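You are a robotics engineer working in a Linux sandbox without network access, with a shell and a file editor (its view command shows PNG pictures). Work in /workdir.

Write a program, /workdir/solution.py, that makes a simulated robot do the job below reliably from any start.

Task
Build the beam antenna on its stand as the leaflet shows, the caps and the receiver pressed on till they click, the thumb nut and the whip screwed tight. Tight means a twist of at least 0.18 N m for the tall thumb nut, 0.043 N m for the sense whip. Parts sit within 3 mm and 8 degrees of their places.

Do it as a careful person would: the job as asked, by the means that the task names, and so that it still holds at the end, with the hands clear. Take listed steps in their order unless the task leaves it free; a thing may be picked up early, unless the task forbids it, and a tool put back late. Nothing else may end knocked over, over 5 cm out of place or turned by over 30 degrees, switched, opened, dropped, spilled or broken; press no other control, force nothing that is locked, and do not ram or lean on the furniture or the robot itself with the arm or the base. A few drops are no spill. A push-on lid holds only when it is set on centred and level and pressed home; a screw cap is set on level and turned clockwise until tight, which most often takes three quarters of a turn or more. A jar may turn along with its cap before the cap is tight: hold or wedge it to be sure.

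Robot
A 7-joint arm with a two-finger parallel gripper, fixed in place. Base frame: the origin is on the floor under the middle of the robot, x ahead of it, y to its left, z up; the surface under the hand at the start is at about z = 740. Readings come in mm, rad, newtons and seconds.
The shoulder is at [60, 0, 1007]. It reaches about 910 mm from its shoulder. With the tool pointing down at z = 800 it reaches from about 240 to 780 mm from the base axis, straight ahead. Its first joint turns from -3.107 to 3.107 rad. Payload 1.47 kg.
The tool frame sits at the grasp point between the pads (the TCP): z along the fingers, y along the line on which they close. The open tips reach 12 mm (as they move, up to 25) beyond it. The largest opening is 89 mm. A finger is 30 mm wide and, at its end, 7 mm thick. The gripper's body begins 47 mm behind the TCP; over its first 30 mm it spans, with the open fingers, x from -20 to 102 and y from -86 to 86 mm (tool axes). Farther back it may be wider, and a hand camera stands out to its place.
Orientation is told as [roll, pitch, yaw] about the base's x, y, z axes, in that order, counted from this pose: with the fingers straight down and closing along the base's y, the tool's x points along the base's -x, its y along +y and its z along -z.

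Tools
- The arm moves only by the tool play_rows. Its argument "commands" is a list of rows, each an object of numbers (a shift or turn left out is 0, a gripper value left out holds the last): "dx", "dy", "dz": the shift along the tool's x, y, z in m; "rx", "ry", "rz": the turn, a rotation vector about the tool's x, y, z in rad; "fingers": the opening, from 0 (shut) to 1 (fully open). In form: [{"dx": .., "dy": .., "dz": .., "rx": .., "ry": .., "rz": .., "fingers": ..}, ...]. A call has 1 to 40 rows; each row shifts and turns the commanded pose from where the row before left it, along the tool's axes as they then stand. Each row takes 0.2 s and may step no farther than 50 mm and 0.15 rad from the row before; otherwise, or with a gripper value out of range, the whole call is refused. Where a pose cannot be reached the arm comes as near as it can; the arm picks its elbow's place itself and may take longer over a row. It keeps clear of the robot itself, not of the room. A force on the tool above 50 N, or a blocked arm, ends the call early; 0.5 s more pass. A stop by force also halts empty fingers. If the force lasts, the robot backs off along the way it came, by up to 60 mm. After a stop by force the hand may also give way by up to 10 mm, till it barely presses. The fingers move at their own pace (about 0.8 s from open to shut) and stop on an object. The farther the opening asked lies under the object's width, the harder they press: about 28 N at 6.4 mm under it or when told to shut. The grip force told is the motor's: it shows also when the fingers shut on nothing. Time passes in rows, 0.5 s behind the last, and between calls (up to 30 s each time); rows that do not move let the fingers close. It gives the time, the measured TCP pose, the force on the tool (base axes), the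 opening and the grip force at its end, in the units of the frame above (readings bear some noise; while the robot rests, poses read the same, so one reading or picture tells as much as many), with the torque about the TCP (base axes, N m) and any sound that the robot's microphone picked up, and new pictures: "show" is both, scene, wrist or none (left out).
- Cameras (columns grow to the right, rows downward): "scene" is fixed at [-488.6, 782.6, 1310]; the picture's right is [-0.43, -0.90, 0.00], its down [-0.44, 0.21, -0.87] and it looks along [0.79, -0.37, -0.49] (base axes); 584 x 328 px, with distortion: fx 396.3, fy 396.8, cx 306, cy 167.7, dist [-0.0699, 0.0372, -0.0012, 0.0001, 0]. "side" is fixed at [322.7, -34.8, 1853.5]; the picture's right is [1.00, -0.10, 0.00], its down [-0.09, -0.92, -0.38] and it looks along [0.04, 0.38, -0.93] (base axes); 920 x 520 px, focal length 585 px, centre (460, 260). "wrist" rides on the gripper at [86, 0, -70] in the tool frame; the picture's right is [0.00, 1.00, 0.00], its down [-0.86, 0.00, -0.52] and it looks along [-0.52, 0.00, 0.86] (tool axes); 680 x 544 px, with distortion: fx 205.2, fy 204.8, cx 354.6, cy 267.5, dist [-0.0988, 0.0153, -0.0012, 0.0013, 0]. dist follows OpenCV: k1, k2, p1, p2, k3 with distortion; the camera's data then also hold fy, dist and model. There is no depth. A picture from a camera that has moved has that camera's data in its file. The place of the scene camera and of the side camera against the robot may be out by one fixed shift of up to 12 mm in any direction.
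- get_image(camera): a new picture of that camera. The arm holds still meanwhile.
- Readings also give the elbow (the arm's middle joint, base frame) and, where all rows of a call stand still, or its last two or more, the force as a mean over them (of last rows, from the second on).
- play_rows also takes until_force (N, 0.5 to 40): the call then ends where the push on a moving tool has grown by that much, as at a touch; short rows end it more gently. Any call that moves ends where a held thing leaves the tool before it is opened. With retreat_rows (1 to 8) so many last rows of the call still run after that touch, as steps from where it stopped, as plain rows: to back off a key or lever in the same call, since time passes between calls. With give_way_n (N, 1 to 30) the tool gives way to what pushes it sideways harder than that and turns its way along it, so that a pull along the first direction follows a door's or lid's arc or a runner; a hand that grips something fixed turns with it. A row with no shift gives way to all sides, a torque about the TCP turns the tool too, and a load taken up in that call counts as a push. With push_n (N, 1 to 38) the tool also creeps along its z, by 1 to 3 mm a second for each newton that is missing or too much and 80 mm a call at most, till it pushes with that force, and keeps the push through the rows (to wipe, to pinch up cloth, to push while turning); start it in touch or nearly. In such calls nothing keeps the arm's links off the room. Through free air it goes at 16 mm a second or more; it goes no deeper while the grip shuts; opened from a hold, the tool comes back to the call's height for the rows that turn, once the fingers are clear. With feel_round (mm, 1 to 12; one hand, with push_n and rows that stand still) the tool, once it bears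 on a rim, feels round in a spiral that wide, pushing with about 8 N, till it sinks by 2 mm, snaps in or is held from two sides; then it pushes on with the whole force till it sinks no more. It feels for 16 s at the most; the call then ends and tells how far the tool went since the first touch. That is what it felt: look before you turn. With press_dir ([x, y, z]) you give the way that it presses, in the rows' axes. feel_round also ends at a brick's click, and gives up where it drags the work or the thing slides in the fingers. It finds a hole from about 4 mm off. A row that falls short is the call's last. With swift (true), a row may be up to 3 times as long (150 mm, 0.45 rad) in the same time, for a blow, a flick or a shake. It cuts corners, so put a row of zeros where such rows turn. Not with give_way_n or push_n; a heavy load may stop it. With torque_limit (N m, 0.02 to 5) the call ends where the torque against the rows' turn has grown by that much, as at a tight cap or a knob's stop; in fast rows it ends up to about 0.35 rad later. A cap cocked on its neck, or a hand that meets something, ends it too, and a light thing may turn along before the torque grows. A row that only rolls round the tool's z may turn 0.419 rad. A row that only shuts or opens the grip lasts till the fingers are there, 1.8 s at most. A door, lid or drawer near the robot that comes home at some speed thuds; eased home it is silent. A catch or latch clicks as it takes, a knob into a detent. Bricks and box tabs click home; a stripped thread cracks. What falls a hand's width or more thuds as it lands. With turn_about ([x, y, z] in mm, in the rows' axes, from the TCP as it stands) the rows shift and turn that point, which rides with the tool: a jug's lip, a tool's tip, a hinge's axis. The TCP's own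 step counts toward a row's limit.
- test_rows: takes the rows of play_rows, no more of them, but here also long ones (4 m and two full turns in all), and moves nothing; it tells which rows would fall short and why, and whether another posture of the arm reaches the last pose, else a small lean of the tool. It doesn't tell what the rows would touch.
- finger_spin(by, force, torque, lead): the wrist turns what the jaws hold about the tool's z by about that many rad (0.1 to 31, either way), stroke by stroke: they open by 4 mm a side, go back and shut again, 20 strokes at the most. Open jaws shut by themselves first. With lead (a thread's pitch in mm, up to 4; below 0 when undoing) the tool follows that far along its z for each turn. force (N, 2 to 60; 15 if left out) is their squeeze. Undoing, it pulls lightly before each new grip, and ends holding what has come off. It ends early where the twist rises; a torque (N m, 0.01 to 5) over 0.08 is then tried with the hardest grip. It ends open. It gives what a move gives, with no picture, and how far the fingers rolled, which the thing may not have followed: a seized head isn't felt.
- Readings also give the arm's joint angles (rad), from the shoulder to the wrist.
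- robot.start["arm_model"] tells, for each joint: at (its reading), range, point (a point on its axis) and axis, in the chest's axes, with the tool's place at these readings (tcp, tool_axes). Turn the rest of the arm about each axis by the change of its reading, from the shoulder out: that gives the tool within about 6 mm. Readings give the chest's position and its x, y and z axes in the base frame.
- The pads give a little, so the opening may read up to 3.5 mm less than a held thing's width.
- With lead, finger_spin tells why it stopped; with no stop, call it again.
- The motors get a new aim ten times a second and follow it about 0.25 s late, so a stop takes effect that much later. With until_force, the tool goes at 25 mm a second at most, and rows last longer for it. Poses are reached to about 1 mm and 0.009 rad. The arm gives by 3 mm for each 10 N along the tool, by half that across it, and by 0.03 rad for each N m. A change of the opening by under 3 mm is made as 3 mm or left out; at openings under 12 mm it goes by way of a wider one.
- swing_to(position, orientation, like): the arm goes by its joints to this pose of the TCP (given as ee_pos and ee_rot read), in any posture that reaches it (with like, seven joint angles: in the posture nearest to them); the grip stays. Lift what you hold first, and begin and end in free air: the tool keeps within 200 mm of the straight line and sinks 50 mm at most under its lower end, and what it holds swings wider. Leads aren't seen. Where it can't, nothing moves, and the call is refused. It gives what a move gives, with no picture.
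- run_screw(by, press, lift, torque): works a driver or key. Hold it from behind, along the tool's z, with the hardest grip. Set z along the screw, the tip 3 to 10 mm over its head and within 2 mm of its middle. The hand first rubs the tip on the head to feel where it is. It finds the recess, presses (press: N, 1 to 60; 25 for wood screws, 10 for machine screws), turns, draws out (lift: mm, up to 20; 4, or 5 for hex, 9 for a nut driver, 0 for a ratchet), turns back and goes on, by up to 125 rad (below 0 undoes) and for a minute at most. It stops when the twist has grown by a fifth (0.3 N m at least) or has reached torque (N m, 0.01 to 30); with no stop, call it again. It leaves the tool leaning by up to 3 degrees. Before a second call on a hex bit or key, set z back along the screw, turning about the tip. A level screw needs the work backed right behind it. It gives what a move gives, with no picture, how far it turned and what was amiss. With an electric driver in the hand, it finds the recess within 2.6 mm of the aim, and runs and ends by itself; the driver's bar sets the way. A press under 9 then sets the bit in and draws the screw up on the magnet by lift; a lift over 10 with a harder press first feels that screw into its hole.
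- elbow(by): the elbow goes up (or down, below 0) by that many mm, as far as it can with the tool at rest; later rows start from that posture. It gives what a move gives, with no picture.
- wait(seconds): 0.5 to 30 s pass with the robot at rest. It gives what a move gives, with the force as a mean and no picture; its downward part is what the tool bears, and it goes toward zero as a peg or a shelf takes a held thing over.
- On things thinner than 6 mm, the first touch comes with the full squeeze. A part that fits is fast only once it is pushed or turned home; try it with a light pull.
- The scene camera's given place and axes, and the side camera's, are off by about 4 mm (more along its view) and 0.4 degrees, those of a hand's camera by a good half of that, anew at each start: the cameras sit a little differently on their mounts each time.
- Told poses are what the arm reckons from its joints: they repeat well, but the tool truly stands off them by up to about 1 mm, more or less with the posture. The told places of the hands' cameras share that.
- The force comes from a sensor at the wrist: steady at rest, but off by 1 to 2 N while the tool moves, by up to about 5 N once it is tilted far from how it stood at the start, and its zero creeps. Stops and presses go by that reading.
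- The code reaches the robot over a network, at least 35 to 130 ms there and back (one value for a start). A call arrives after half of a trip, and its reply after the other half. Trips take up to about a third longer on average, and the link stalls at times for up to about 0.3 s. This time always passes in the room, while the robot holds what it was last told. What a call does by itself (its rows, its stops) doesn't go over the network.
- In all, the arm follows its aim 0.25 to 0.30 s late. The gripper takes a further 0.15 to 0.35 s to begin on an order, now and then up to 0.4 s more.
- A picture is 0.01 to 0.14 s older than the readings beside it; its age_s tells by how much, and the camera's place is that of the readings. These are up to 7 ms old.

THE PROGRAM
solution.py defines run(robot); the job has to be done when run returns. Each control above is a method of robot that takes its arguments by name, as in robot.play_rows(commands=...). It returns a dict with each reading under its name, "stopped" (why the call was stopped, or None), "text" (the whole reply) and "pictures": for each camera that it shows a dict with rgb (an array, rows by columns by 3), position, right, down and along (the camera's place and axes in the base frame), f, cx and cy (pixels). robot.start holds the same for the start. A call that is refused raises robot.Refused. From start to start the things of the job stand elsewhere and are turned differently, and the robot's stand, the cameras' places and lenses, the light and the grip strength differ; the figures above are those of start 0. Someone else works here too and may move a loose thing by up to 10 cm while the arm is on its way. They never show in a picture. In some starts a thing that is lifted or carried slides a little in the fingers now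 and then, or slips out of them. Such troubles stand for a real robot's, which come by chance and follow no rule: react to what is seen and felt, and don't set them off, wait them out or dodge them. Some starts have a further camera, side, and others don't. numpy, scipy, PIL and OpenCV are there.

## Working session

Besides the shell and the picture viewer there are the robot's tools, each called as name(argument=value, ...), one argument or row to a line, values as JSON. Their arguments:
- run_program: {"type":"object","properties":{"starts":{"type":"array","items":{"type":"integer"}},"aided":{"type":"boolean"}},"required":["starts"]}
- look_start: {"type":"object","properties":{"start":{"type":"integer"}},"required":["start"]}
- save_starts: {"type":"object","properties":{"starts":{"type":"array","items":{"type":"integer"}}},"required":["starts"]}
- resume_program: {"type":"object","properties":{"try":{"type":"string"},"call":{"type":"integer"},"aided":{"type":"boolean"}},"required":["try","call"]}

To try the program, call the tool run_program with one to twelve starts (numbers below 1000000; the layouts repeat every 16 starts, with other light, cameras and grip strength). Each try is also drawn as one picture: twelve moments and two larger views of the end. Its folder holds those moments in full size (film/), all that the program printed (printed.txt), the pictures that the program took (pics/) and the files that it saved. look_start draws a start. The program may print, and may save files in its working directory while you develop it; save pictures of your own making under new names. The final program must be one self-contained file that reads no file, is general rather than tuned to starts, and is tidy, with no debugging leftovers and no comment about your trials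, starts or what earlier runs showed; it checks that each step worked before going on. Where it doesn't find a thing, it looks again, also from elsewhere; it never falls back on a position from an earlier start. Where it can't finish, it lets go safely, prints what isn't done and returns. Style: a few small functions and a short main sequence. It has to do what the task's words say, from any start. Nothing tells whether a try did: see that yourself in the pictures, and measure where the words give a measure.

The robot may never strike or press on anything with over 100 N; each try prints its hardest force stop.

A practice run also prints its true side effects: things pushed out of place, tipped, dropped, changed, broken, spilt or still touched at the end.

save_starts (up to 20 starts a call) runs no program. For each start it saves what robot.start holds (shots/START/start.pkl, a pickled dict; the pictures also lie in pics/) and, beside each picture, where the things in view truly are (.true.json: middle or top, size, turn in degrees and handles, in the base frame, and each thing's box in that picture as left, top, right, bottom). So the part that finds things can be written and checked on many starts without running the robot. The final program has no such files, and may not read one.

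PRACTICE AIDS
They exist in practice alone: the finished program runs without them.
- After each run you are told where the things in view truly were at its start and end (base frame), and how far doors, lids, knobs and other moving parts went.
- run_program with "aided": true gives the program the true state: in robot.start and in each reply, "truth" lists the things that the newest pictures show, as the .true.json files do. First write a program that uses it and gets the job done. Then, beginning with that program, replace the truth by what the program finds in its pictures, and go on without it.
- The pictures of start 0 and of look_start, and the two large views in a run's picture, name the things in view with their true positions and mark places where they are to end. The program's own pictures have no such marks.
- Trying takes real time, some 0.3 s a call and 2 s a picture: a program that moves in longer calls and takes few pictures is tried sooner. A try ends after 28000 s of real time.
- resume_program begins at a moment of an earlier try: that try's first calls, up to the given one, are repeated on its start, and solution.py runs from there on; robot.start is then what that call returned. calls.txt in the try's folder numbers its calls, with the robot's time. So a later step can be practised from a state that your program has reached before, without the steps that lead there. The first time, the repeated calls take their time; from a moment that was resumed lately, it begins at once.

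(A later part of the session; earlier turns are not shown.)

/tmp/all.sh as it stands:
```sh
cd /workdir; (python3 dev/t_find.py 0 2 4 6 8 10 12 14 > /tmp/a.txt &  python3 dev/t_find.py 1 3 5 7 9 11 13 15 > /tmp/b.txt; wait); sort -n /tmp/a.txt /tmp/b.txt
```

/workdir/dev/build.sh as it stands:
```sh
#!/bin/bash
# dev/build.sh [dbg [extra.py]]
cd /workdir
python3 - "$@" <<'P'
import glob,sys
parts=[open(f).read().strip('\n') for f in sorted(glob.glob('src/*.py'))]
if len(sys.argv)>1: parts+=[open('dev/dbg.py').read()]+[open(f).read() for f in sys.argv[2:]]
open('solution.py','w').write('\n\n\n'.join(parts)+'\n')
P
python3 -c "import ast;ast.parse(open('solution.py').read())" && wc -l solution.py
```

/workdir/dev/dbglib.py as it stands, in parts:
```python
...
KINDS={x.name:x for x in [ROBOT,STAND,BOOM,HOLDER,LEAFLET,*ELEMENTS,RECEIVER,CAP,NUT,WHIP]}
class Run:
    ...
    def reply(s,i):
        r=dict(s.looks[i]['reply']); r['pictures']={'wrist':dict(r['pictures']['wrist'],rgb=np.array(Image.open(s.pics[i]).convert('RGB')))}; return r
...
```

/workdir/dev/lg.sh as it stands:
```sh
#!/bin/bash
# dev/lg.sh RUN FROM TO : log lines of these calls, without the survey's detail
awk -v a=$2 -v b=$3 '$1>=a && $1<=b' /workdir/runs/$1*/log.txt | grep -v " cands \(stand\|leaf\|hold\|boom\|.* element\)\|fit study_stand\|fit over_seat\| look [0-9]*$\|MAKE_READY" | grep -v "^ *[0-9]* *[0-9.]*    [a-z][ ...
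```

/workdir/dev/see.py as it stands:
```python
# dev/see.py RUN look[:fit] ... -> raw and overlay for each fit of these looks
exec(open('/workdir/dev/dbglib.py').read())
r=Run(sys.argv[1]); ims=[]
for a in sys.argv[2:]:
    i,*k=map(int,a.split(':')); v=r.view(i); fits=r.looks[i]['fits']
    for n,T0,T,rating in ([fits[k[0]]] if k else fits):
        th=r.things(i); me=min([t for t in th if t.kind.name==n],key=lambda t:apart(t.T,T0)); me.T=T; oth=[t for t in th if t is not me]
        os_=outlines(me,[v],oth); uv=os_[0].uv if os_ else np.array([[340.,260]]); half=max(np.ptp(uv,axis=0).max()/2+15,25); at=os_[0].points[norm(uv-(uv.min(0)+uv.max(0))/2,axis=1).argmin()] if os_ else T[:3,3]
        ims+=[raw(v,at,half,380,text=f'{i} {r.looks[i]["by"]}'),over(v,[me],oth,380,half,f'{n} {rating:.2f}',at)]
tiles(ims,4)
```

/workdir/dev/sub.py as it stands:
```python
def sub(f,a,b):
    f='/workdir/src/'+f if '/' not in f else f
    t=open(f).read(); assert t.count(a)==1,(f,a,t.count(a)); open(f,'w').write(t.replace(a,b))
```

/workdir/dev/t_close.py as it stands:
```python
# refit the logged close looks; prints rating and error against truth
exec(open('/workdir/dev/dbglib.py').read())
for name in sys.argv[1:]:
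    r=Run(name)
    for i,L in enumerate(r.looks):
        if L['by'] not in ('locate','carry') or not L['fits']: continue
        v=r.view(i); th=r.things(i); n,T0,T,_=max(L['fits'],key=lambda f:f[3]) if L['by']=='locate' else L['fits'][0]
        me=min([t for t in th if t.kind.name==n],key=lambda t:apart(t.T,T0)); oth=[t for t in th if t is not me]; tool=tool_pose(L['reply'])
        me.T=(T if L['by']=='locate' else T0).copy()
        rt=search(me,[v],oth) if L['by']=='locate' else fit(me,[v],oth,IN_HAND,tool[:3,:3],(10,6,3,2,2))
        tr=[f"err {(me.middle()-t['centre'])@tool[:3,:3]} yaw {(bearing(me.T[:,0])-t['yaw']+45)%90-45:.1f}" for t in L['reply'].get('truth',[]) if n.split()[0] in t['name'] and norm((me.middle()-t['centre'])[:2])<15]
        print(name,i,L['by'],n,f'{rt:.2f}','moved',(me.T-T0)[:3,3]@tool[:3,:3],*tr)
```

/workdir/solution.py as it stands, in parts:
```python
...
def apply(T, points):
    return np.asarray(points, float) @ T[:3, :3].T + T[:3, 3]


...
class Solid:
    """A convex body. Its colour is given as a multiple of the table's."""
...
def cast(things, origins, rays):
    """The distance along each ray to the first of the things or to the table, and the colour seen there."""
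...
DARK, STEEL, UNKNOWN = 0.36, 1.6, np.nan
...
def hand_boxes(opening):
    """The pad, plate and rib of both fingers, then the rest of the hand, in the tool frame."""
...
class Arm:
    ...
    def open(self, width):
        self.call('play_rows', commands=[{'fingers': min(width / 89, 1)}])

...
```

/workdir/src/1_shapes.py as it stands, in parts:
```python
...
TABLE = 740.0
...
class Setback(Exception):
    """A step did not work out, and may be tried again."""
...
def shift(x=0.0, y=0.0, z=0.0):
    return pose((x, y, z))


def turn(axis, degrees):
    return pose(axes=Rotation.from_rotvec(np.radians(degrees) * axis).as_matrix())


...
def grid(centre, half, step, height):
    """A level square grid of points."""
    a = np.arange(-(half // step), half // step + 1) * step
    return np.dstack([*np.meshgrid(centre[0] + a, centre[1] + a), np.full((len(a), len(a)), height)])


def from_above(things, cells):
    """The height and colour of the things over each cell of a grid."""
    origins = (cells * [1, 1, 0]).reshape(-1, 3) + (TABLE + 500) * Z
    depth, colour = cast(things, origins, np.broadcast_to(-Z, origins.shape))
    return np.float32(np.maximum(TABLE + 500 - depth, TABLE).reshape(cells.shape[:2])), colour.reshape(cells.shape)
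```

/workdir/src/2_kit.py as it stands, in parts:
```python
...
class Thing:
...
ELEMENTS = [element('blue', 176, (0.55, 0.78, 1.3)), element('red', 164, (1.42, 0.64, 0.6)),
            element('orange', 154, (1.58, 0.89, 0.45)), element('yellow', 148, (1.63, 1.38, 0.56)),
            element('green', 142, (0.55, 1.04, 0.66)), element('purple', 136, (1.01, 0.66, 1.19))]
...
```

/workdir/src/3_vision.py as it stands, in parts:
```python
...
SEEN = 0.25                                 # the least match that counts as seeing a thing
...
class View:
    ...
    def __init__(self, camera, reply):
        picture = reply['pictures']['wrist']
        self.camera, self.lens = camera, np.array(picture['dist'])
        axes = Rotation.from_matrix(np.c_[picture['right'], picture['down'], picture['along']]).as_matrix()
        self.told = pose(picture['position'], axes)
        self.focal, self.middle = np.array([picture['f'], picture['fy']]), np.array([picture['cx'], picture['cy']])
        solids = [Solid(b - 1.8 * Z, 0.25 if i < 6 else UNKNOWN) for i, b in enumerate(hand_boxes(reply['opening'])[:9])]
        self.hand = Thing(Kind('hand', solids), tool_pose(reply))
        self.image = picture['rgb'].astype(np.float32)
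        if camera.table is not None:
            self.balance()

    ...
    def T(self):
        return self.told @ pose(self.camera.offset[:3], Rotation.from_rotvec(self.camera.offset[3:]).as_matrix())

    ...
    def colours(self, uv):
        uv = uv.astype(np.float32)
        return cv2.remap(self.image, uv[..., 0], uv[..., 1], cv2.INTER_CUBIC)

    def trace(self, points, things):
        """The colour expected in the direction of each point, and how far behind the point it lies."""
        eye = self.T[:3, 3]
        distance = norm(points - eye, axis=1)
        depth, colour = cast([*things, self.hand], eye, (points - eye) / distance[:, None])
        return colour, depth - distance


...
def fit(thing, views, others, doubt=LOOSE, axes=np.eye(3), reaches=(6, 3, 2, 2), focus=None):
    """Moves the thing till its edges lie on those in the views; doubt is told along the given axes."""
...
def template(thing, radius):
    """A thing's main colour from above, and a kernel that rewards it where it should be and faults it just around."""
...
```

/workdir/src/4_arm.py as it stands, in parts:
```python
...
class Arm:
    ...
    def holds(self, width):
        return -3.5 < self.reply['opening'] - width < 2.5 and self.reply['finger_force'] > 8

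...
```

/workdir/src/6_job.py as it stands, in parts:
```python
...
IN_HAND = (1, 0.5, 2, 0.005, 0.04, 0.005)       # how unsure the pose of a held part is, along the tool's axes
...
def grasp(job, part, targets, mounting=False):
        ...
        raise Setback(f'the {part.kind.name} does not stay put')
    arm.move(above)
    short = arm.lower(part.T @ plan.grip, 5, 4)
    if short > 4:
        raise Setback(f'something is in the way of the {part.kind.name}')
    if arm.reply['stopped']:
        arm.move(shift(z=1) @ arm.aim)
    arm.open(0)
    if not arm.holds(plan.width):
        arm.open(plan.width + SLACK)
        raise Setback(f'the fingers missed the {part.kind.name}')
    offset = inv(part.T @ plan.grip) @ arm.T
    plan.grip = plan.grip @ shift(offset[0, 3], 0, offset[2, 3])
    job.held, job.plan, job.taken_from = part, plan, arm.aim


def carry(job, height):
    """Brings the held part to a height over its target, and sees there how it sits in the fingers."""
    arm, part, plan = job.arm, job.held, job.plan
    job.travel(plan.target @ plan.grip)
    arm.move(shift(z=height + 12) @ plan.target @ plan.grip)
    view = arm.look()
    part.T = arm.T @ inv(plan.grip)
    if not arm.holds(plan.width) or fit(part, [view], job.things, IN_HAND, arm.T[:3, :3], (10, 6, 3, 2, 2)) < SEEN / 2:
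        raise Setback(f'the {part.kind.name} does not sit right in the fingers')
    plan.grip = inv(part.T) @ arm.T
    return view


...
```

run_program(
  starts=[1,2,3],
  aided=true,
)

```text
start 1: the program ran to its end; ended at 616 s after 249 calls; force stops 0; side effects: none; picture: runs/032_start1/film.png
truly, at the start (base frame, mm): antenna boom middle [343.0, 107.0, 759.0], turned -91.0 degrees; blue antenna element middle [508.0, -281.0, 747.0], turned -180.0 degrees; red antenna element middle [277.0, -250.0, 747.0], turned 170.0 degrees; orange antenna element middle [388.0, -24.0, 747.0], turned -1.0 degrees; yellow antenna element middle [593.0, -312.0, 747.0], turned -140.0 degrees; green antenna element middle [549.0, -103.0, 747.0], turned -63.0 degrees; purple antenna element middle [390.0, -250.0, 747.0], turned -18.0 degrees; tall thumb nut middle [423.0, 131.0, 751.0], turned -83.0 degrees; push cap middle [516.0, 228.0, 747.0], turned 87.0 degrees; push cap middle [285.0, 91.0, 747.0], turned -78.0 degrees; push cap middle [390.0, 280.0, 747.0], turned -149.0 degrees; push cap middle [525.0, 296.0, 747.0], turned 83.0 degrees; push cap middle [448.0, 282.0, 747.0], turned -142.0 degrees; push cap middle [726.0, 323.0, 747.0], turned -9.0 degrees; signal receiver middle [483.0, 519.0, 756.0], turned 52.0 degrees; sense whip middle [303.0, 363.0, 747.0], turned 159.0 degrees
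truly, at the end (base frame, mm): antenna boom middle [343.0, 107.0, 759.0], turned -91.0 degrees; blue antenna element middle [508.0, -281.0, 747.0], turned -180.0 degrees; red antenna element middle [277.0, -250.0, 747.0], turned 170.0 degrees; orange antenna element middle [388.0, -24.0, 747.0], turned -1.0 degrees; yellow antenna element middle [593.0, -312.0, 747.0], turned -140.0 degrees; green antenna element middle [397.0, 418.0, 747.0], turned -90.0 degrees; purple antenna element middle [390.0, -250.0, 747.0], turned -18.0 degrees; tall thumb nut middle [478.0, -227.0, 757.0], turned -94.0 degrees; push cap middle [517.0, 229.0, 747.0], turned 87.0 degrees; push cap middle [285.0, 91.0, 747.0], turned -78.0 degrees; push cap middle [390.0, 280.0, 747.0], turned -149.0 degrees; push cap middle [525.0, 296.0, 747.0], turned 83.0 degrees; push cap middle [448.0, 282.0, 747.0], turned -142.0 degrees; push cap middle [726.0, 323.0, 747.0], turned -9.0 degrees; signal receiver middle [483.0, 519.0, 756.0], turned 52.0 degrees; sense whip middle [303.0, 363.0, 747.0], turned 159.0 degrees
solution.py:496: RuntimeWarning: invalid value encountered in divide
  return main, np.float32(body / body.sum() - rim / rim.sum())
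Setback: [call 74 carry step 0] the cap does not sit right in the fingers
Setback: [call 115 carry step 0] the cap does not sit right in the fingers
Setback: [call 158 carry step 0] the cap does not sit right in the fingers
Setback: [call 201 carry step 0] the cap does not sit right in the fingers
Setback: [call 242 carry step 0] the cap does not sit right in the fingers
Not mounted: boom, thumb nut, blue element, red element, orange element, yellow element, green element, purple element, cap, cap, cap, cap, cap, cap, receiver, whip
calls 249 looks 67 sim 616s real 754s cpu 157s

start 2: the program ran to its end; ended at 593 s after 232 calls; force stops 0; side effects: none; picture: runs/032_start2/film.png
truly, at the start (base frame, mm): antenna boom middle [308.0, -55.0, 759.0], turned -94.0 degrees; blue antenna element middle [469.0, -472.0, 747.0], turned -9.0 degrees; red antenna element middle [389.0, -517.0, 747.0], turned -13.0 degrees; orange antenna element middle [569.0, -203.0, 747.0], turned -109.0 degrees; yellow antenna element middle [417.0, -163.0, 747.0], turned -6.0 degrees; green antenna element middle [629.0, -373.0, 747.0], turned 5.0 degrees; purple antenna element middle [371.0, -335.0, 747.0], turned 93.0 degrees; tall thumb nut middle [632.0, 80.0, 751.0], turned 82.0 degrees; push cap middle [477.0, 313.0, 747.0], turned 34.0 degrees; push cap middle [472.0, 155.0, 747.0], turned -61.0 degrees; push cap middle [372.0, 217.0, 747.0], turned -128.0 degrees; push cap middle [676.0, 152.0, 747.0], turned -52.0 degrees; push cap middle [507.0, 41.0, 747.0], turned 180.0 degrees; push cap middle [360.0, 61.0, 747.0], turned -151.0 degrees; signal receiver middle [396.0, 336.0, 756.0], turned -98.0 degrees; sense whip middle [712.0, 228.0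, 747.0], turned -31.0 degrees
truly, at the end (base frame, mm): antenna boom middle [308.0, -55.0, 759.0], turned -94.0 degrees; blue antenna element middle [469.0, -472.0, 747.0], turned -9.0 degrees; red antenna element middle [389.0, -517.0, 747.0], turned -13.0 degrees; orange antenna element middle [569.0, -203.0, 747.0], turned -109.0 degrees; yellow antenna element middle [417.0, -163.0, 747.0], turned -6.0 degrees; green antenna element middle [629.0, -373.0, 747.0], turned 5.0 degrees; purple antenna element middle [371.0, -335.0, 747.0], turned 93.0 degrees; tall thumb nut middle [514.0, -340.0, 757.0], turned -155.0 degrees; push cap middle [477.0, 313.0, 747.0], turned 34.0 degrees; push cap middle [472.0, 155.0, 747.0], turned -61.0 degrees; push cap middle [372.0, 217.0, 747.0], turned -128.0 degrees; push cap middle [676.0, 152.0, 747.0], turned -52.0 degrees; push cap middle [508.0, 40.0, 747.0], turned 162.0 degrees; push cap middle [360.0, 61.0, 747.0], turned -151.0 degrees; signal receiver middle [396.0, 336.0, 756.0], turned -98.0 degrees; sense whip middle [712.0, 228.0, 747.0], turned -31.0 degrees
solution.py:496: RuntimeWarning: invalid value encountered in divide
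  return main, np.float32(body / body.sum() - rim / rim.sum())
Setback: [call 58 carry step 0] the cap does not sit right in the fingers
Setback: [call 100 carry step 0] the cap does not sit right in the fingers
Setback: [call 141 carry step 0] the cap does not sit right in the fingers
Setback: [call 183 carry step 0] the cap does not sit right in the fingers
Setback: [call 225 carry step 0] the cap does not sit right in the fingers
Not mounted: boom, thumb nut, blue element, red element, orange element, yellow element, green element, purple element, cap, cap, cap, cap, cap, cap, receiver, whip
calls 232 looks 65 sim 593s real 734s cpu 156s

start 3: the program ran to its end; ended at 577 s after 245 calls; force stops 0; side effects: none; picture: runs/032_start3/film.png
truly, at the start (base frame, mm): antenna boom middle [316.0, 240.0, 759.0], turned -44.0 degrees; blue antenna element middle [691.0, 176.0, 747.0], turned -14.0 degrees; red antenna element middle [524.0, -32.0, 747.0], turned -134.0 degrees; orange antenna element middle [526.0, 222.0, 747.0], turned 3.0 degrees; yellow antenna element middle [383.0, 87.0, 747.0], turned 66.0 degrees; green antenna element middle [465.0, 157.0, 747.0], turned 39.0 degrees; purple antenna element middle [672.0, -18.0, 747.0], turned 82.0 degrees; tall thumb nut middle [139.0, 344.0, 751.0], turned -167.0 degrees; push cap middle [356.0, 557.0, 747.0], turned 32.0 degrees; push cap middle [148.0, 736.0, 747.0], turned -10.0 degrees; push cap middle [-3.0, 465.0, 747.0], turned 73.0 degrees; push cap middle [307.0, 595.0, 747.0], turned 117.0 degrees; push cap middle [296.0, 537.0, 747.0], turned -129.0 degrees; push cap middle [380.0, 463.0, 747.0], turned -96.0 degrees; signal receiver middle [91.0, 601.0, 756.0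], turned 94.0 degrees; sense whip middle [148.0, 526.0, 747.0], turned 25.0 degrees
truly, at the end (base frame, mm): antenna boom middle [316.0, 240.0, 759.0], turned -44.0 degrees; blue antenna element middle [691.0, 176.0, 747.0], turned -14.0 degrees; red antenna element middle [524.0, -32.0, 747.0], turned -134.0 degrees; orange antenna element middle [570.0, 60.0, 747.0], turned -90.0 degrees; yellow antenna element middle [383.0, 87.0, 747.0], turned 66.0 degrees; green antenna element middle [465.0, 157.0, 747.0], turned 39.0 degrees; purple antenna element middle [672.0, -18.0, 747.0], turned 82.0 degrees; tall thumb nut middle [49.0, 522.0, 757.0], turned -150.0 degrees; push cap middle [356.0, 557.0, 747.0], turned 32.0 degrees; push cap middle [148.0, 736.0, 747.0], turned -10.0 degrees; push cap middle [-3.0, 465.0, 747.0], turned 73.0 degrees; push cap middle [307.0, 595.0, 747.0], turned 117.0 degrees; push cap middle [296.0, 537.0, 747.0], turned -127.0 degrees; push cap middle [641.0, 173.0, 748.0], turned 36.0 degrees; signal receiver middle [91.0, 601.0, 756.0], turned 94.0 degrees; sense whip middle [148.0, 526.0, 747.0], turned 25.0 degrees
solution.py:496: RuntimeWarning: invalid value encountered in divide
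  return main, np.float32(body / body.sum() - rim / rim.sum())
Setback: [call 75 carry step 0] the cap does not sit right in the fingers
Setback: [call 116 carry step 0] the cap does not sit right in the fingers
Setback: [call 158 carry step 0] the cap does not sit right in the fingers
Setback: [call 196 carry step 0] the cap does not sit right in the fingers
Setback: [call 238 carry step 0] the cap does not sit right in the fingers
Not mounted: boom, thumb nut, blue element, red element, orange element, yellow element, green element, purple element, cap, cap, cap, cap, cap, cap, receiver, whip
calls 245 looks 67 sim 577s real 723s cpu 153s
```

```bash
cd /workdir; dev/lg.sh 032_start1 60 76 | grep -v "cands\|n1 look"; python3 dev/t_close.py 032_start1 032_start2 032_start3 | cut -c5-; grep "^ *\(6[0-9]\|7[0-5]\) .* look [0-9]*$" runs/032_start1/log.txt
```

```text
60 . play_ n8 F3 [395.7 418.4 767.8] y-0.3 t1.0 F [-0.2  0.   0.7] o 22.0 27.9 stopped in row 8: the force on the tool changed by as much as was aske
60 RELEASE
61 . play_ n1 o36 [395.7 418.4 767.8] y-0.2 t1.0 F [-0.7 -0.1  0.5] o 35.6 0.1
62 . play_ n2 [395.1 417.6 812.6] y-0.2 t0.9 F [-0.3  0.1  0.6] o 35.6 0.0
62 RESTAGE cap[515.9 227.7 739.6] y-177.2 t0.0
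62 GRASP cap[515.9 227.7 739.6] y-177.2 t0.0
63 . play_ n3 [396.0 417.8 899.0] y-0.3 t1.0 F [-0.5  0.   0.2] o 35.3 0.1
64 . play_ n1 o30 [396.0 417.8 899.8] y-0.3 t1.0 F [-0.4 -0.4  0.3] o 30.4 0.1
65 . swing [515.5 228.4 899.3] y2.8 t0.3 F [-0.2  0.2  0.3] o 30.4 0.1 [ 0.47  0.2  -0.    2.   -0.    0.94  0.42]
66 . play_ n3 [515.8 227.6 813.8] y2.8 t0.3 F [ 0.2 -0.4  0.3] o 30.4 0.1
66 LOCATE cap[515.9 227.7 739.6] y-177.2 t0.0
67 search cap 0.59 [516.5 227.8 739.6] y-174.3 t0.0 moved [ 0.62  0.1  -0.  ] TRUTH err [ 0.54 -0.21  0.06] yaw 87.0
67 search cap 0.59 [516.8 227.8 740.0] y3.4 t0.0 moved [-0.05  0.03 -0.  ] TRUTH err [ 0.83 -0.19  0.5 ] yaw 87.0
67 search cap 0.56 [524.5 228.0 748.0] y-87.7 t90.0 moved [ 5.28 -7.02 -0.01] TRUTH err [ 1.04 -0.33  0.98] yaw 87.0
68 . play_ n1 [516.8 227.9 813.8] y5.6 t0.3 F [-0.1 -0.6  0.3] o 30.4 0.0
69 . play_ n9 F4 [516.8 227.8 768.5] y5.6 t0.3 F [ 0.  -0.2  0.1] o 30.4 0.0
70 . play_ n1 o0 [516.6 227.7 769.0] y5.6 t0.3 F [-0.5 -0.3  0.1] o 15.5 28.2
70 plan width 16 grip [-0.1 0.0 29.4] y180.0 t0.0 target [614.0 270.0 740.0] y-150.0 t0.0
70 CARRY
71 . play_ n5 [516.5 227.9 904.7] y5.6 t0.2 F [ 0.3  0.1 -0.1] o 15.5 27.7
72 . swing [614.2 270.4 904.8] y29.9 t0.3 F [-0.2 -0.1 -0.2] o 15.5 28.2 [ 0.45  0.55  0.01  1.47 -0.01  1.12 -0.06]
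73 . play_ n5 [614.7 269.5 781.6] y29.8 t0.3 F [ 0.  -0.2  0.4] o 15.5 27.5
74 fit carry cap -0.02 [614.4 269.5 754.1] y-150.2 t0.8 moved [-0.28 -0.2   1.85] turned 0.5 TRUTH err [ 0.32 -0.57  1.61] yaw 111.0 tilt 0
74 SETBACK the cap does not sit right in the fingers
74 LET_GO
75 . play_ n5 [614.3 270.1 903.7] y29.8 t0.2 F [ 0.1 -0.2  0.2] o 15.5 27.8
76 . swing [516.4 227.4 903.9] y5.8 t0.3 F [ 0.1 -0.2  0.3] o 15.5 27.8 [ 0.49  0.2  -0.02  1.99  0.    0.96  0.36]
start1 13 locate thumb nut 0.35 moved [0.36 8.51 0.25] err [ 1.73 -0.11  1.45] yaw -0.3
start1 14 carry thumb nut 0.77 moved [-0.88 -0.58 -2.43] err [ 0.92 -0.49 -0.79] yaw 3.9
start1 15 locate green element 0.66 moved [-0.3  -0.31 -0.02] err [-0.56 -0.01  0.48] yaw -0.3
start1 16 carry green element 0.47 moved [-0.22  0.1  -0.11] err [-0.31  0.36  0.67] yaw 0.4
start1 17 locate cap 0.59 moved [ 0.65 -0.06  0.01] err [ 0.54  0.25 -0.05] yaw 7.9
start1 18 carry cap -0.02 moved [-0.34  0.04 -1.85] err [ 0.    0.66 -1.61] yaw 8.8
start1 29 locate cap 0.59 moved [ 0.15 -0.37  0.03] err [-0.05 -0.98 -0.35] yaw -4.8
start1 30 carry cap -0.03 moved [-0.31  0.02 -1.72] err [ 0.38  0.03 -1.77] yaw -26.2
start1 41 locate cap 0.70 moved [-0.08  0.53  0.  ] err [-0.23  0.23 -0.36] yaw -41.5
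start1 42 carry cap -0.05 moved [-0.21  0.2  -1.71] err [-0.22  0.65 -1.27] yaw 33.2
start1 53 locate cap 0.56 moved [-2.13  5.01  0.06] err [-0.02  0.5  -0.94] yaw -16.9
start1 54 carry cap -0.01 moved [-0.4   0.5  -1.41] err [-1.    0.51 -0.96] yaw -26.7
start1 65 locate cap 0.61 moved [-4.45  6.91  0.02] err [ 0.49  0.25 -0.98] yaw -27.8
start1 66 carry cap 0.02 moved [-0.39 -0.16 -2.17] err [-0.39 -0.16 -1.56] yaw 5.0
start2 13 locate thumb nut 0.72 moved [-0.25 -0.58  0.13] err [ 0.72  0.7  -0.36] yaw -0.5
start2 14 carry thumb nut 0.35 moved [-0.01  0.07 -0.24] err [0.24 0.44 0.11] yaw 5.0
start2 15 locate cap 0.63 moved [ 0.38 -0.23  0.01] err [ 0.41  1.19 -0.45] yaw 39.7
start2 16 carry cap -0.06 moved [-0.34 -0.06 -2.51] err [ 0.44  0.28 -2.76] yaw 43.1
start2 27 locate cap 0.69 moved [ 0.46 -0.29  0.01] err [ 0.31 -0.46 -0.37] yaw 2.3
start2 28 carry cap -0.05 moved [-0.38  0.1  -2.06] err [-0.37 -0.16 -1.84] yaw 2.1
start2 39 locate cap 0.73 moved [ 0.49 -0.07  0.  ] err [-0.66 -0.39 -0.35] yaw 11.2
start2 40 carry cap -0.04 moved [-0.26  0.14 -2.09] err [-0.33 -0.12 -2.54] yaw 9.2
start2 51 locate cap 0.71 moved [ 0.58 -0.69  0.  ] err [ 0.19 -0.14 -0.42] yaw 7.8
start2 52 carry cap -0.04 moved [-0.31  0.04 -2.67] err [-0.3  -0.23 -3.  ] yaw 10.1
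start2 63 locate cap 0.67 moved [-0.14 -0.28  0.01] err [-0.41  0.31 -0.39] yaw 38.3
start2 64 carry cap -0.08 moved [-0.26  0.1  -2.25] err [-0.54  0.2  -1.34] yaw 29.1
start3 13 locate thumb nut 0.72 moved [-0.49  0.61  0.28] err [-0.92  0.02  0.64] yaw 0.2
start3 14 carry thumb nut 0.42 moved [ 0.42 -0.14  1.3 ] err [0.12 0.28 2.05] yaw -0.1
start3 15 locate orange element 0.72 moved [-0.63  0.35  0.01] err [0.06 0.4  0.16] yaw 0.4
start3 16 carry orange element 0.45 moved [-0.1  -0.26  0.85] err [-0.42 -0.62 -0.6 ] yaw -0.1
start3 17 locate cap 0.70 moved [-0.29 -0.44  0.  ] err [ 0.25  0.26 -0.32] yaw 2.2
start3 18 carry cap 0.02 moved [-0.52 -0.22 -1.83] err [-0.17  0.1  -1.95] yaw 2.0
start3 29 locate cap 0.72 moved [0.32 0.39 0.  ] err [ 0.89  0.32 -0.32] yaw -0.5
start3 30 carry cap -0.07 moved [-0.39 -0.26 -2.18] err [ 0.8  -0.45 -1.8 ] yaw -5.0
start3 41 locate cap 0.67 moved [0.   0.06 0.  ] err [ 1.12  0.62 -0.5 ] yaw 42.8
start3 53 locate cap 0.66 moved [0.22 0.58 0.  ] err [ 0.79  0.4  -0.32] yaw 41.2
start3 54 carry cap -0.02 moved [-0.5  -0.16 -2.29] err [ 0.35  0.26 -2.21] yaw 33.8
start3 65 locate cap 0.65 moved [0.54 0.72 0.01] err [ 0.55  0.29 -0.45] yaw -33.1
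start3 66 carry cap -0.01 moved [-0.36 -0.04 -1.87] err [ 0.34  0.4  -1.52] yaw -39.8
  67  152.9            look 17
  74  165.7          look 18
```

```bash
cd /workdir; python3 dev/see.py 032_start1 17:0 18 14 && cp /tmp/v.png /tmp/v1.png; python3 dev/see.py 032_start2 15:0 16 14; python3 -c "
import cv2,numpy as np
a,b=cv2.imread('/tmp/v1.png'),cv2.imread('/tmp/v.png'); cv2.imwrite('/tmp/v.png',np.vstack([np.hstack([a[:380],a[380:,:760]]),np.hstack([b[:380],b[380:,:760]])])[::1,::1])"
```

```text
(no output)
```

View /tmp/v.png

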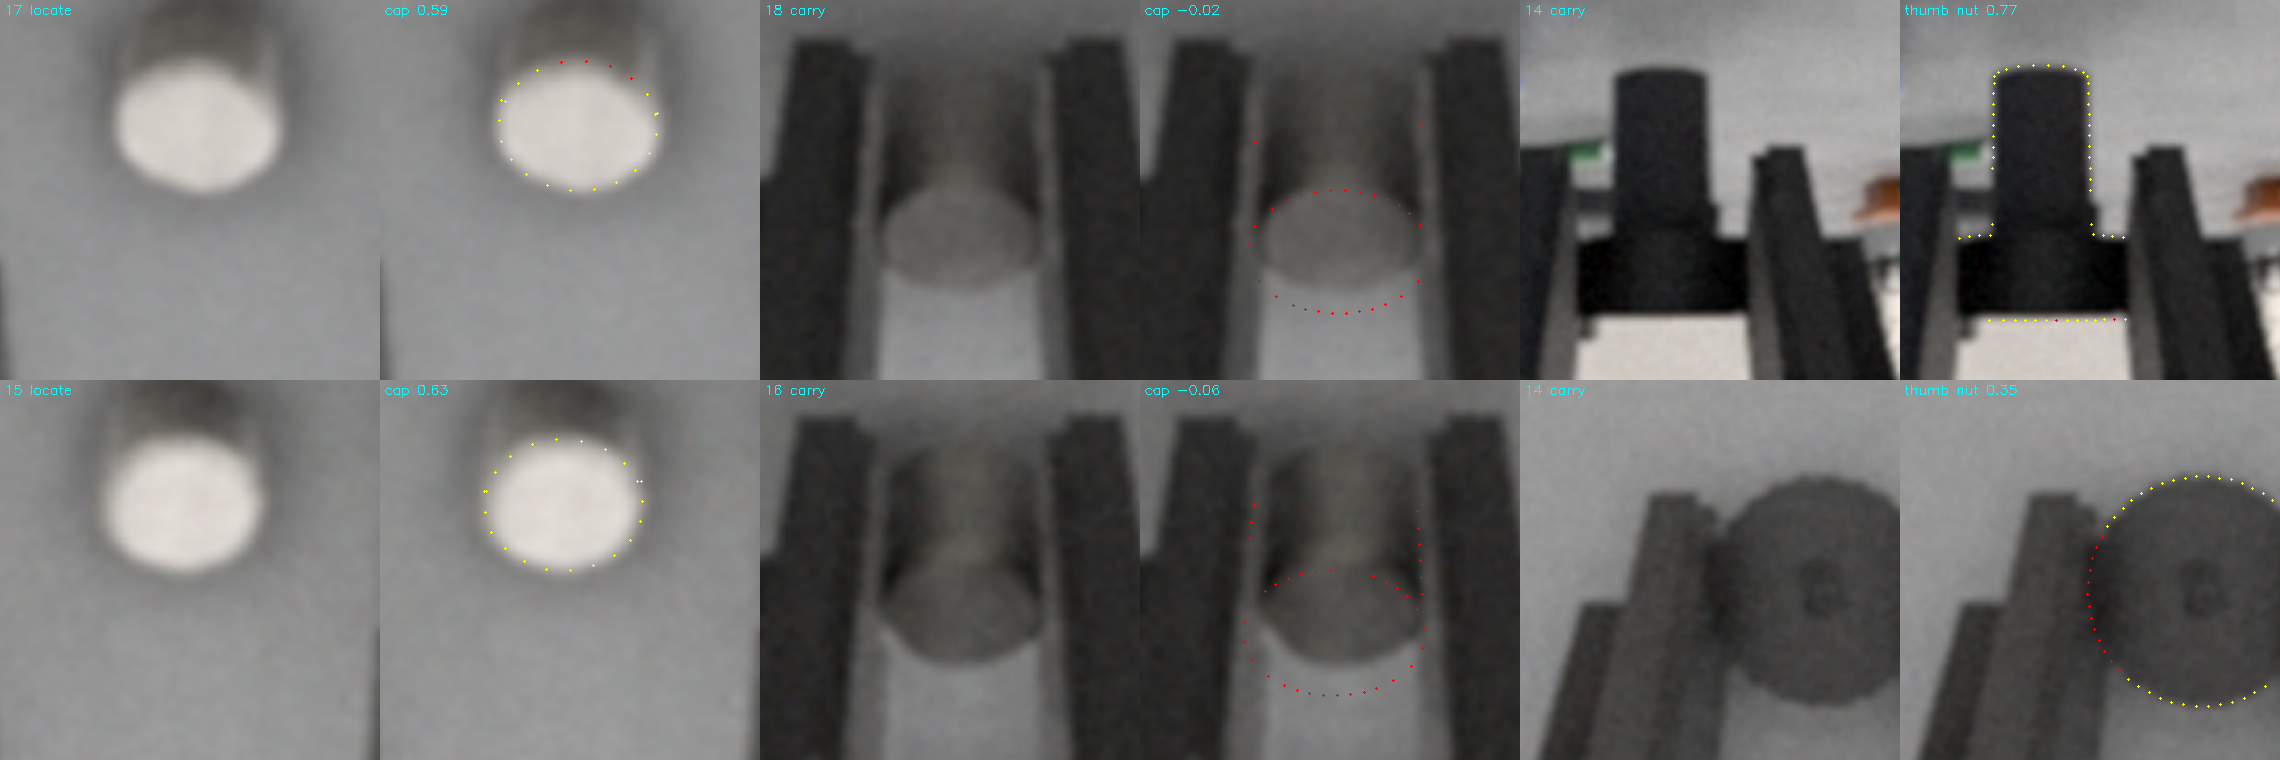

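```bash
cd /workdir; cat > /tmp/e.py <<'E'
exec(open('dev/sub.py').read())
sub('3_vision.py',"""        depth, colour = cast([*things, self.hand], eye, (points - eye) / distance[:, None])
        return colour, depth - distance
""","""        rays = (points - eye) / distance[:, None]
        depth, colour = cast([*things, self.hand], eye, rays)
        hits = apply(inv(self.hand.T), eye + depth[:, None] * rays)
        colour[(abs(hits) < (16, self.opening / 2 + 0.5, 30)).all(1)] *= min(self.opening / 48, 1)    # the fingers' shade
        return colour, depth - distance
""")
sub('3_vision.py',"""        solids = [Solid(b - 1.8 * Z, 0.25 if i < 6 else UNKNOWN) for i, b in enumerate(hand_boxes(reply['opening'])[:9])]
""","""        self.opening = reply['opening']
        solids = [Solid(b - 1.8 * Z, 0.25 if i < 6 else UNKNOWN) for i, b in enumerate(hand_boxes(self.opening)[:9])]
""")
E
python3 /tmp/e.py; python3 dev/t_close.py 031 032_start1 032_start2 032_start3 | grep carry | cut -c4-; sed -n 490,497p solution.py
```

```text
 16 carry green element 0.49 moved [0.71 0.24 3.68] err [-0.08  0.53 -0.35] yaw 0.1
 23 carry green element 0.51 moved [-0.3   0.22 -0.46] err [-1.13  0.52  0.46] yaw -0.4
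 30 carry green element 0.48 moved [-0.13  0.01 -0.35] err [-0.76  0.15  0.27] yaw -0.4
 37 carry green element 0.50 moved [-0.22 -0.37 -0.32] err [-0.55 -0.09  0.42] yaw -0.5
_start1 14 carry thumb nut 0.75 moved [-0.91 -0.59 -2.44] err [ 0.93 -0.49 -0.83] yaw 3.9
_start1 16 carry green element 0.55 moved [-0.31  0.1  -0.18] err [-0.36  0.36  0.6 ] yaw 0.4
_start1 18 carry cap 0.29 moved [ 0.52  0.14 -0.42] err [ 0.28  0.76 -0.14] yaw 8.9
_start1 30 carry cap 0.24 moved [ 0.44 -0.03 -0.49] err [ 0.64 -0.02 -0.53] yaw -26.2
_start1 42 carry cap 0.12 moved [ 0.31 -0.09  0.83] err [0.37 0.35 1.27] yaw 33.2
_start1 54 carry cap 0.16 moved [ 0.67  0.13 -0.05] err [-0.63  0.15  0.42] yaw -26.6
_start1 66 carry cap 0.16 moved [ 0.43 -0.03  0.11] err [ 0.06 -0.03  0.73] yaw 5.0
_start2 14 carry thumb nut 0.25 moved [-0.01  0.08 -0.23] err [0.24 0.46 0.12] yaw 5.0
_start2 16 carry cap 0.14 moved [ 0.26 -0.01  0.08] err [ 0.95  0.32 -0.16] yaw 43.1
_start2 28 carry cap 0.06 moved [ 0.45  0.04 -0.26] err [-0.02 -0.21 -0.02] yaw 2.1
_start2 40 carry cap 0.08 moved [0.48 0.01 0.53] err [ 0.2  -0.26  0.09] yaw 9.2
_start2 52 carry cap 0.11 moved [0.25 0.08 0.27] err [ 0.28 -0.2  -0.05] yaw 10.1
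_start2 64 carry cap -0.00 moved [0.42 0.14 0.03] err [-0.15  0.24  0.95] yaw 29.1
_start3 14 carry thumb nut 0.39 moved [ 0.4  -0.13  1.26] err [0.11 0.29 2.02] yaw -0.1
_start3 16 carry orange element 0.52 moved [-0.11 -0.26  0.89] err [-0.42 -0.61 -0.56] yaw -0.1
_start3 18 carry cap 0.33 moved [ 0.68 -0.15  0.25] err [0.29 0.18 0.15] yaw 1.9
_start3 30 carry cap 0.11 moved [ 0.44  0.   -1.  ] err [ 1.08 -0.18 -0.59] yaw -5.0
_start3 54 carry cap 0.09 moved [ 0.26  0.02 -0.75] err [ 0.65  0.44 -0.65] yaw 33.8
_start3 66 carry cap 0.27 moved [ 0.36  0.04 -0.8 ] err [ 0.55  0.48 -0.43] yaw -39.9
    """A thing's main colour from above, and a kernel that rewards it where it should be and faults it just around."""
    height, colours = from_above([thing], grid((0, 0), radius + 15, 3, TABLE))
    low, main = height < TABLE + 65, np.median(colours[height > TABLE], axis=0)
    body = np.uint8(low & (likeness(colours, main) > 0.5))
    gap = cv2.distanceTransform(1 - body, cv2.DIST_L2, 3)
    rim = low & (gap > np.where(height > TABLE, 0, 1.5)) & (gap < 4.5)
    return main, np.float32(body / body.sum() - rim / rim.sum())
```

```bash
cd /workdir; cat > /tmp/e.py <<'E'
exec(open('dev/sub.py').read())
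sub('3_vision.py',"""        solids = [Solid(b - 1.8 * Z, 0.25 if i < 6 else UNKNOWN) for i, b in enumerate(hand_boxes(self.opening)[:9])]
""","""        colours = [0.25 if self.opening > 60 else UNKNOWN] * 2 + [0.25] * 4 + [UNKNOWN] * 3     # the pads mirror near things
        solids = [Solid(b - 1.8 * Z, colour) for b, colour in zip(hand_boxes(self.opening), colours)]
""")
sub('6_job.py',"""    if not arm.holds(plan.width) or fit(part, [view], job.things, IN_HAND, arm.T[:3, :3], (10, 6, 3, 2, 2)) < SEEN / 2:
        raise Setback(f'the {part.kind.name} does not sit right in the fingers')
    plan.grip = inv(part.T) @ arm.T
""","""    if not arm.holds(plan.width):
        raise Setback(f'the {part.kind.name} does not sit right in the fingers')
    if fit(part, [view], job.things, IN_HAND, arm.T[:3, :3], (10, 6, 3, 2, 2)) > SEEN / 2:
        plan.grip = inv(part.T) @ arm.T
""")
E
python3 /tmp/e.py; python3 dev/t_close.py 031 032_start1 032_start2 032_start3 | grep "carry [ct]" | cut -c4-
cat > /tmp/t.py <<'E'
exec(open('/workdir/dev/dbglib.py').read())
import warnings; warnings.simplefilter('error')
for kind in list(KINDS.values())[1:]:
    for rest in kind.rests:
        corners = apply(rest, Thing(kind, rest).corners); low = corners[corners[:, 2] < 65, :2]
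        centred, radius = shift(*-(low.min(0) + low.max(0)) / 2, TABLE) @ rest, norm(np.ptp(low, axis=0)) / 2
        for a in np.linspace(0, 180, int(radius / 2.5) + 1, endpoint=False):
            try: template(Thing(kind, turn(Z, a) @ centred), radius)
            except RuntimeWarning: print(kind.name,a)
E
python3 /tmp/t.py
```

```text
_start1 14 carry thumb nut 0.75 moved [-0.91 -0.59 -2.44] err [ 0.93 -0.49 -0.83] yaw 3.9
_start1 18 carry cap 0.48 moved [ 0.46  0.25 -0.32] err [ 0.21  0.87 -0.05] yaw 8.8
_start1 30 carry cap 0.44 moved [ 0.3   0.12 -0.37] err [ 0.53  0.12 -0.41] yaw -26.2
_start1 42 carry cap 0.36 moved [-0.   -0.13  0.78] err [0.16 0.32 1.22] yaw 33.2
_start1 54 carry cap 0.40 moved [ 0.47  0.14 -0.01] err [-0.79  0.15  0.46] yaw -26.6
_start1 66 carry cap 0.39 moved [ 0.27 -0.05  0.22] err [-0.09 -0.04  0.84] yaw 5.0
_start2 14 carry thumb nut 0.61 moved [-0.01  0.08 -0.26] err [0.25 0.45 0.09] yaw 5.0
_start2 16 carry cap 0.33 moved [-0.09  0.55  0.09] err [ 0.65  0.88 -0.16] yaw 43.1
_start2 28 carry cap 0.38 moved [ 0.42  0.48 -0.07] err [-0.15  0.23  0.18] yaw 2.1
_start2 40 carry cap 0.32 moved [0.26 0.32 0.51] err [-0.05  0.05  0.06] yaw 9.2
_start2 52 carry cap 0.39 moved [0.03 0.36 0.28] err [ 0.08  0.08 -0.05] yaw 10.1
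_start2 64 carry cap 0.22 moved [-0.02  0.38 -0.41] err [-0.55  0.48  0.5 ] yaw 29.1
_start3 14 carry thumb nut 0.49 moved [ 0.42 -0.12  1.22] err [0.13 0.31 1.98] yaw -0.1
_start3 18 carry cap 0.41 moved [ 0.48 -0.26  0.19] err [0.14 0.06 0.08] yaw 2.0
_start3 30 carry cap 0.39 moved [ 0.08 -0.17 -1.  ] err [ 0.84 -0.36 -0.61] yaw -5.0
_start3 54 carry cap 0.32 moved [ 0.03 -0.13 -0.77] err [ 0.45  0.28 -0.68] yaw 33.8
_start3 66 carry cap 0.35 moved [ 0.38 -0.38 -0.5 ] err [ 0.47  0.06 -0.12] yaw -39.9
blue element 0.0
blue element 90.0
```

```bash
cd /workdir; cat > /tmp/t.py <<'E'
exec(open('/workdir/dev/dbglib.py').read())
for k in ELEMENTS[:2]:
    h,c=from_above([Thing(k,shift(z=TABLE))],grid((0,0),100,3,TABLE)); print(h[40:45,30:37]-740); print(c[42,30:37]); print(np.median(c[h>TABLE],axis=0))
E
python3 /tmp/t.py
```

```text
[[ 0.    0.    8.12 10.3   8.12  0.    0.  ]
 [ 0.    0.    8.12 10.3   8.12  0.    0.  ]
 [ 0.    0.    8.12 10.3   8.12  0.    0.  ]
 [ 0.    0.    8.12 10.3   8.12  0.    0.  ]
 [ 0.    0.    8.12 10.3   8.12  0.    0.  ]]
[[1.   1.   1.  ]
 [1.   1.   1.  ]
 [0.31 0.44 0.74]
 [0.54 0.76 1.27]
 [0.31 0.44 0.74]
 [1.   1.   1.  ]
 [1.   1.   1.  ]]
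[0.54 0.76 0.91]
[[ 0.    0.    8.12 10.3   8.12  0.    0.  ]
 [ 0.    0.    8.12 10.3   8.12  0.    0.  ]
 [ 0.    0.    8.12 10.3   8.12  0.    0.  ]
 [ 0.    0.    8.12 10.3   8.12  0.    0.  ]
 [ 0.    0.    8.12 10.3   8.12  0.    0.  ]]
[[1.   1.   1.  ]
 [1.   1.   1.  ]
 [0.81 0.36 0.34]
 [1.39 0.63 0.59]
 [0.81 0.36 0.34]
 [1.   1.   1.  ]
 [1.   1.   1.  ]]
[0.91 0.63 0.59]
```

```bash
cd /workdir; cat > /tmp/e.py <<'E'
exec(open('dev/sub.py').read())
sub('3_vision.py',"""    low, main = height < TABLE + 65, np.median(colours[height > TABLE], axis=0)
""","""    low, shown = height < TABLE + 65, sorted(colours[height > TABLE], key=sum)
    main = shown[int(0.55 * len(shown))]
""")
E
python3 /tmp/e.py; dev/build.sh dbg; (bash /tmp/all.sh > /tmp/all.txt 2>&1 &) 
```

```text
1306 solution.py
```

run_program(
  starts=[1,2,3],
  aided=true,
)

```text
start 1: the program ran to its end; ended at 1066 s after 467 calls; force stops 0; side effects: none; picture: runs/033_start1/film.png
truly, at the start (base frame, mm): antenna boom middle [343.0, 107.0, 759.0], turned -91.0 degrees; blue antenna element middle [508.0, -281.0, 747.0], turned -180.0 degrees; red antenna element middle [277.0, -250.0, 747.0], turned 170.0 degrees; orange antenna element middle [388.0, -24.0, 747.0], turned -1.0 degrees; yellow antenna element middle [593.0, -312.0, 747.0], turned -140.0 degrees; green antenna element middle [549.0, -103.0, 747.0], turned -63.0 degrees; purple antenna element middle [390.0, -250.0, 747.0], turned -18.0 degrees; tall thumb nut middle [423.0, 131.0, 751.0], turned -83.0 degrees; push cap middle [516.0, 228.0, 747.0], turned 87.0 degrees; push cap middle [285.0, 91.0, 747.0], turned -78.0 degrees; push cap middle [390.0, 280.0, 747.0], turned -149.0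 degrees; push cap middle [525.0, 296.0, 747.0], turned 83.0 degrees; push cap middle [448.0, 282.0, 747.0], turned -142.0 degrees; push cap middle [726.0, 323.0, 747.0], turned -9.0 degrees; signal receiver middle [483.0, 519.0, 756.0], turned 52.0 degrees; sense whip middle [303.0, 363.0, 747.0], turned 159.0 degrees
truly, at the end (base frame, mm): antenna boom middle [523.0, 55.0, 809.0], turned -90.0 degrees; blue antenna element middle [522.0, 189.0, 813.0], turned 90.0 degrees; red antenna element middle [523.0, 136.0, 813.0], turned -90.0 degrees; orange antenna element middle [523.0, 83.0, 813.0], turned 91.0 degrees; yellow antenna element middle [523.0, -5.0, 813.0], turned -90.0 degrees; green antenna element middle [524.0, -70.0, 813.0], turned -90.0 degrees; purple antenna element middle [524.0, -136.0, 813.0], turned -90.0 degrees; tall thumb nut middle [523.0, 40.0, 823.0], turned -160.0 degrees; push cap middle [523.0, 136.0, 828.0], turned 98.0 degrees; push cap middle [523.0, -5.0, 828.0], turned -93.0 degrees; push cap middle [524.0, -71.0, 828.0], turned -145.0 degrees; push cap middle [523.0, 189.0, 828.0], turned -9.0 degrees; push cap middle [523.0, 83.0, 828.0], turned -157.0 degrees; push cap middle [524.0, -137.0, 828.0], turned -153.0 degrees; signal receiver middle [522.0, 243.0, 831.0], turned -90.0 degrees; sense whip middle [522.0, 252.0, 875.0], turned 16.0 degrees
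The antenna is built.
calls 467 looks 68 sim 1066s real 1554s cpu 132s

start 2: the program ran to its end; ended at 1091 s after 481 calls; force stops 0; side effects: none; picture: runs/033_start2/film.png
truly, at the start (base frame, mm): antenna boom middle [308.0, -55.0, 759.0], turned -94.0 degrees; blue antenna element middle [469.0, -472.0, 747.0], turned -9.0 degrees; red antenna element middle [389.0, -517.0, 747.0], turned -13.0 degrees; orange antenna element middle [569.0, -203.0, 747.0], turned -109.0 degrees; yellow antenna element middle [417.0, -163.0, 747.0], turned -6.0 degrees; green antenna element middle [629.0, -373.0, 747.0], turned 5.0 degrees; purple antenna element middle [371.0, -335.0, 747.0], turned 93.0 degrees; tall thumb nut middle [632.0, 80.0, 751.0], turned 82.0 degrees; push cap middle [477.0, 313.0, 747.0], turned 34.0 degrees; push cap middle [472.0, 155.0, 747.0], turned -61.0 degrees; push cap middle [372.0, 217.0, 747.0], turned -128.0 degrees; push cap middle [676.0, 152.0, 747.0], turned -52.0 degrees; push cap middle [507.0, 41.0, 747.0], turned 180.0 degrees; push cap middle [360.0, 61.0, 747.0], turned -151.0 degrees; signal receiver middle [396.0, 336.0, 756.0], turned -98.0 degrees; sense whip middle [712.0, 228.0, 747.0], turned -31.0 degrees
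truly, at the end (base frame, mm): antenna boom middle [517.0, -44.0, 809.0], turned -97.0 degrees; blue antenna element middle [534.0, 89.0, 813.0], turned 83.0 degrees; red antenna element middle [528.0, 36.0, 813.0], turned 83.0 degrees; orange antenna element middle [521.0, -16.0, 813.0], turned -97.0 degrees; yellow antenna element middle [510.0, -103.0, 813.0], turned 83.0 degrees; green antenna element middle [502.0, -169.0, 813.0], turned 83.0 degrees; purple antenna element middle [493.0, -235.0, 813.0], turned 83.0 degrees; tall thumb nut middle [515.0, -60.0, 823.0], turned -74.0 degrees; push cap middle [493.0, -235.0, 828.0], turned 5.0 degrees; push cap middle [534.0, 89.0, 828.0], turned 166.0 degrees; push cap middle [502.0, -169.0, 828.0], turned -129.0 degrees; push cap middle [510.0, -104.0, 828.0], turned -81.0 degrees; push cap middle [528.0, 36.0, 828.0], turned 19.0 degrees; push cap middle [521.0, -16.0, 828.0], turned 135.0 degrees; signal receiver middle [541.0, 142.0, 831.0], turned -97.0 degrees; sense whip middle [542.0, 151.0, 875.0], turned 63.0 degrees
Setback: [call 174 insert step 4] the antenna is not where it was
The antenna is built.
calls 481 looks 71 sim 1090s real 1577s cpu 127s

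start 3: the program ran to its end; ended at 1271 s after 585 calls; force stops 0; side effects: none; picture: runs/033_start3/film.png
truly, at the start (base frame, mm): antenna boom middle [316.0, 240.0, 759.0], turned -44.0 degrees; blue antenna element middle [691.0, 176.0, 747.0], turned -14.0 degrees; red antenna element middle [524.0, -32.0, 747.0], turned -134.0 degrees; orange antenna element middle [526.0, 222.0, 747.0], turned 3.0 degrees; yellow antenna element middle [383.0, 87.0, 747.0], turned 66.0 degrees; green antenna element middle [465.0, 157.0, 747.0], turned 39.0 degrees; purple antenna element middle [672.0, -18.0, 747.0], turned 82.0 degrees; tall thumb nut middle [139.0, 344.0, 751.0], turned -167.0 degrees; push cap middle [356.0, 557.0, 747.0], turned 32.0 degrees; push cap middle [148.0, 736.0, 747.0], turned -10.0 degrees; push cap middle [-3.0, 465.0, 747.0], turned 73.0 degrees; push cap middle [307.0, 595.0, 747.0], turned 117.0 degrees; push cap middle [296.0, 537.0, 747.0], turned -129.0 degrees; push cap middle [380.0, 463.0, 747.0], turned -96.0 degrees; signal receiver middle [91.0, 601.0, 756.0], turned 94.0 degrees; sense whip middle [148.0, 526.0, 747.0], turned 25.0 degrees
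truly, at the end (base frame, mm): antenna boom middle [436.0, 374.0, 809.0], turned -44.0 degrees; blue antenna element middle [340.0, 467.0, 813.0], turned -44.0 degrees; red antenna element middle [377.0, 430.0, 813.0], turned -44.0 degrees; orange antenna element middle [415.0, 393.0, 813.0], turned 136.0 degrees; yellow antenna element middle [479.0, 332.0, 813.0], turned 136.0 degrees; green antenna element middle [526.0, 286.0, 813.0], turned 136.0 degrees; purple antenna element middle [573.0, 240.0, 813.0], turned 137.0 degrees; tall thumb nut middle [447.0, 363.0, 823.0], turned 78.0 degrees; push cap middle [339.0, 467.0, 828.0], turned -15.0 degrees; push cap middle [526.0, 286.0, 828.0], turned 24.0 degrees; push cap middle [574.0, 240.0, 828.0], turned 47.0 degrees; push cap middle [415.0, 393.0, 828.0], turned 55.0 degrees; push cap middle [377.0, 430.0, 828.0], turned 0.0 degrees; push cap middle [479.0, 332.0, 828.0], turned -172.0 degrees; signal receiver middle [300.0, 504.0, 831.0], turned -44.0 degrees; sense whip middle [294.0, 511.0, 875.0], turned -21.0 degrees
Setback: [call 41 locate step 0] the orange element is not where it was
Setback: [call 93 carry step 0] stopped in row 5: the held thing left the tool; the commanded pose is now the measured one
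Setback: [call 308 carry step 7] the held thing left the tool; the commanded pose is now the measured one
The antenna is built.
calls 585 looks 90 sim 1271s real 1793s cpu 203s
```

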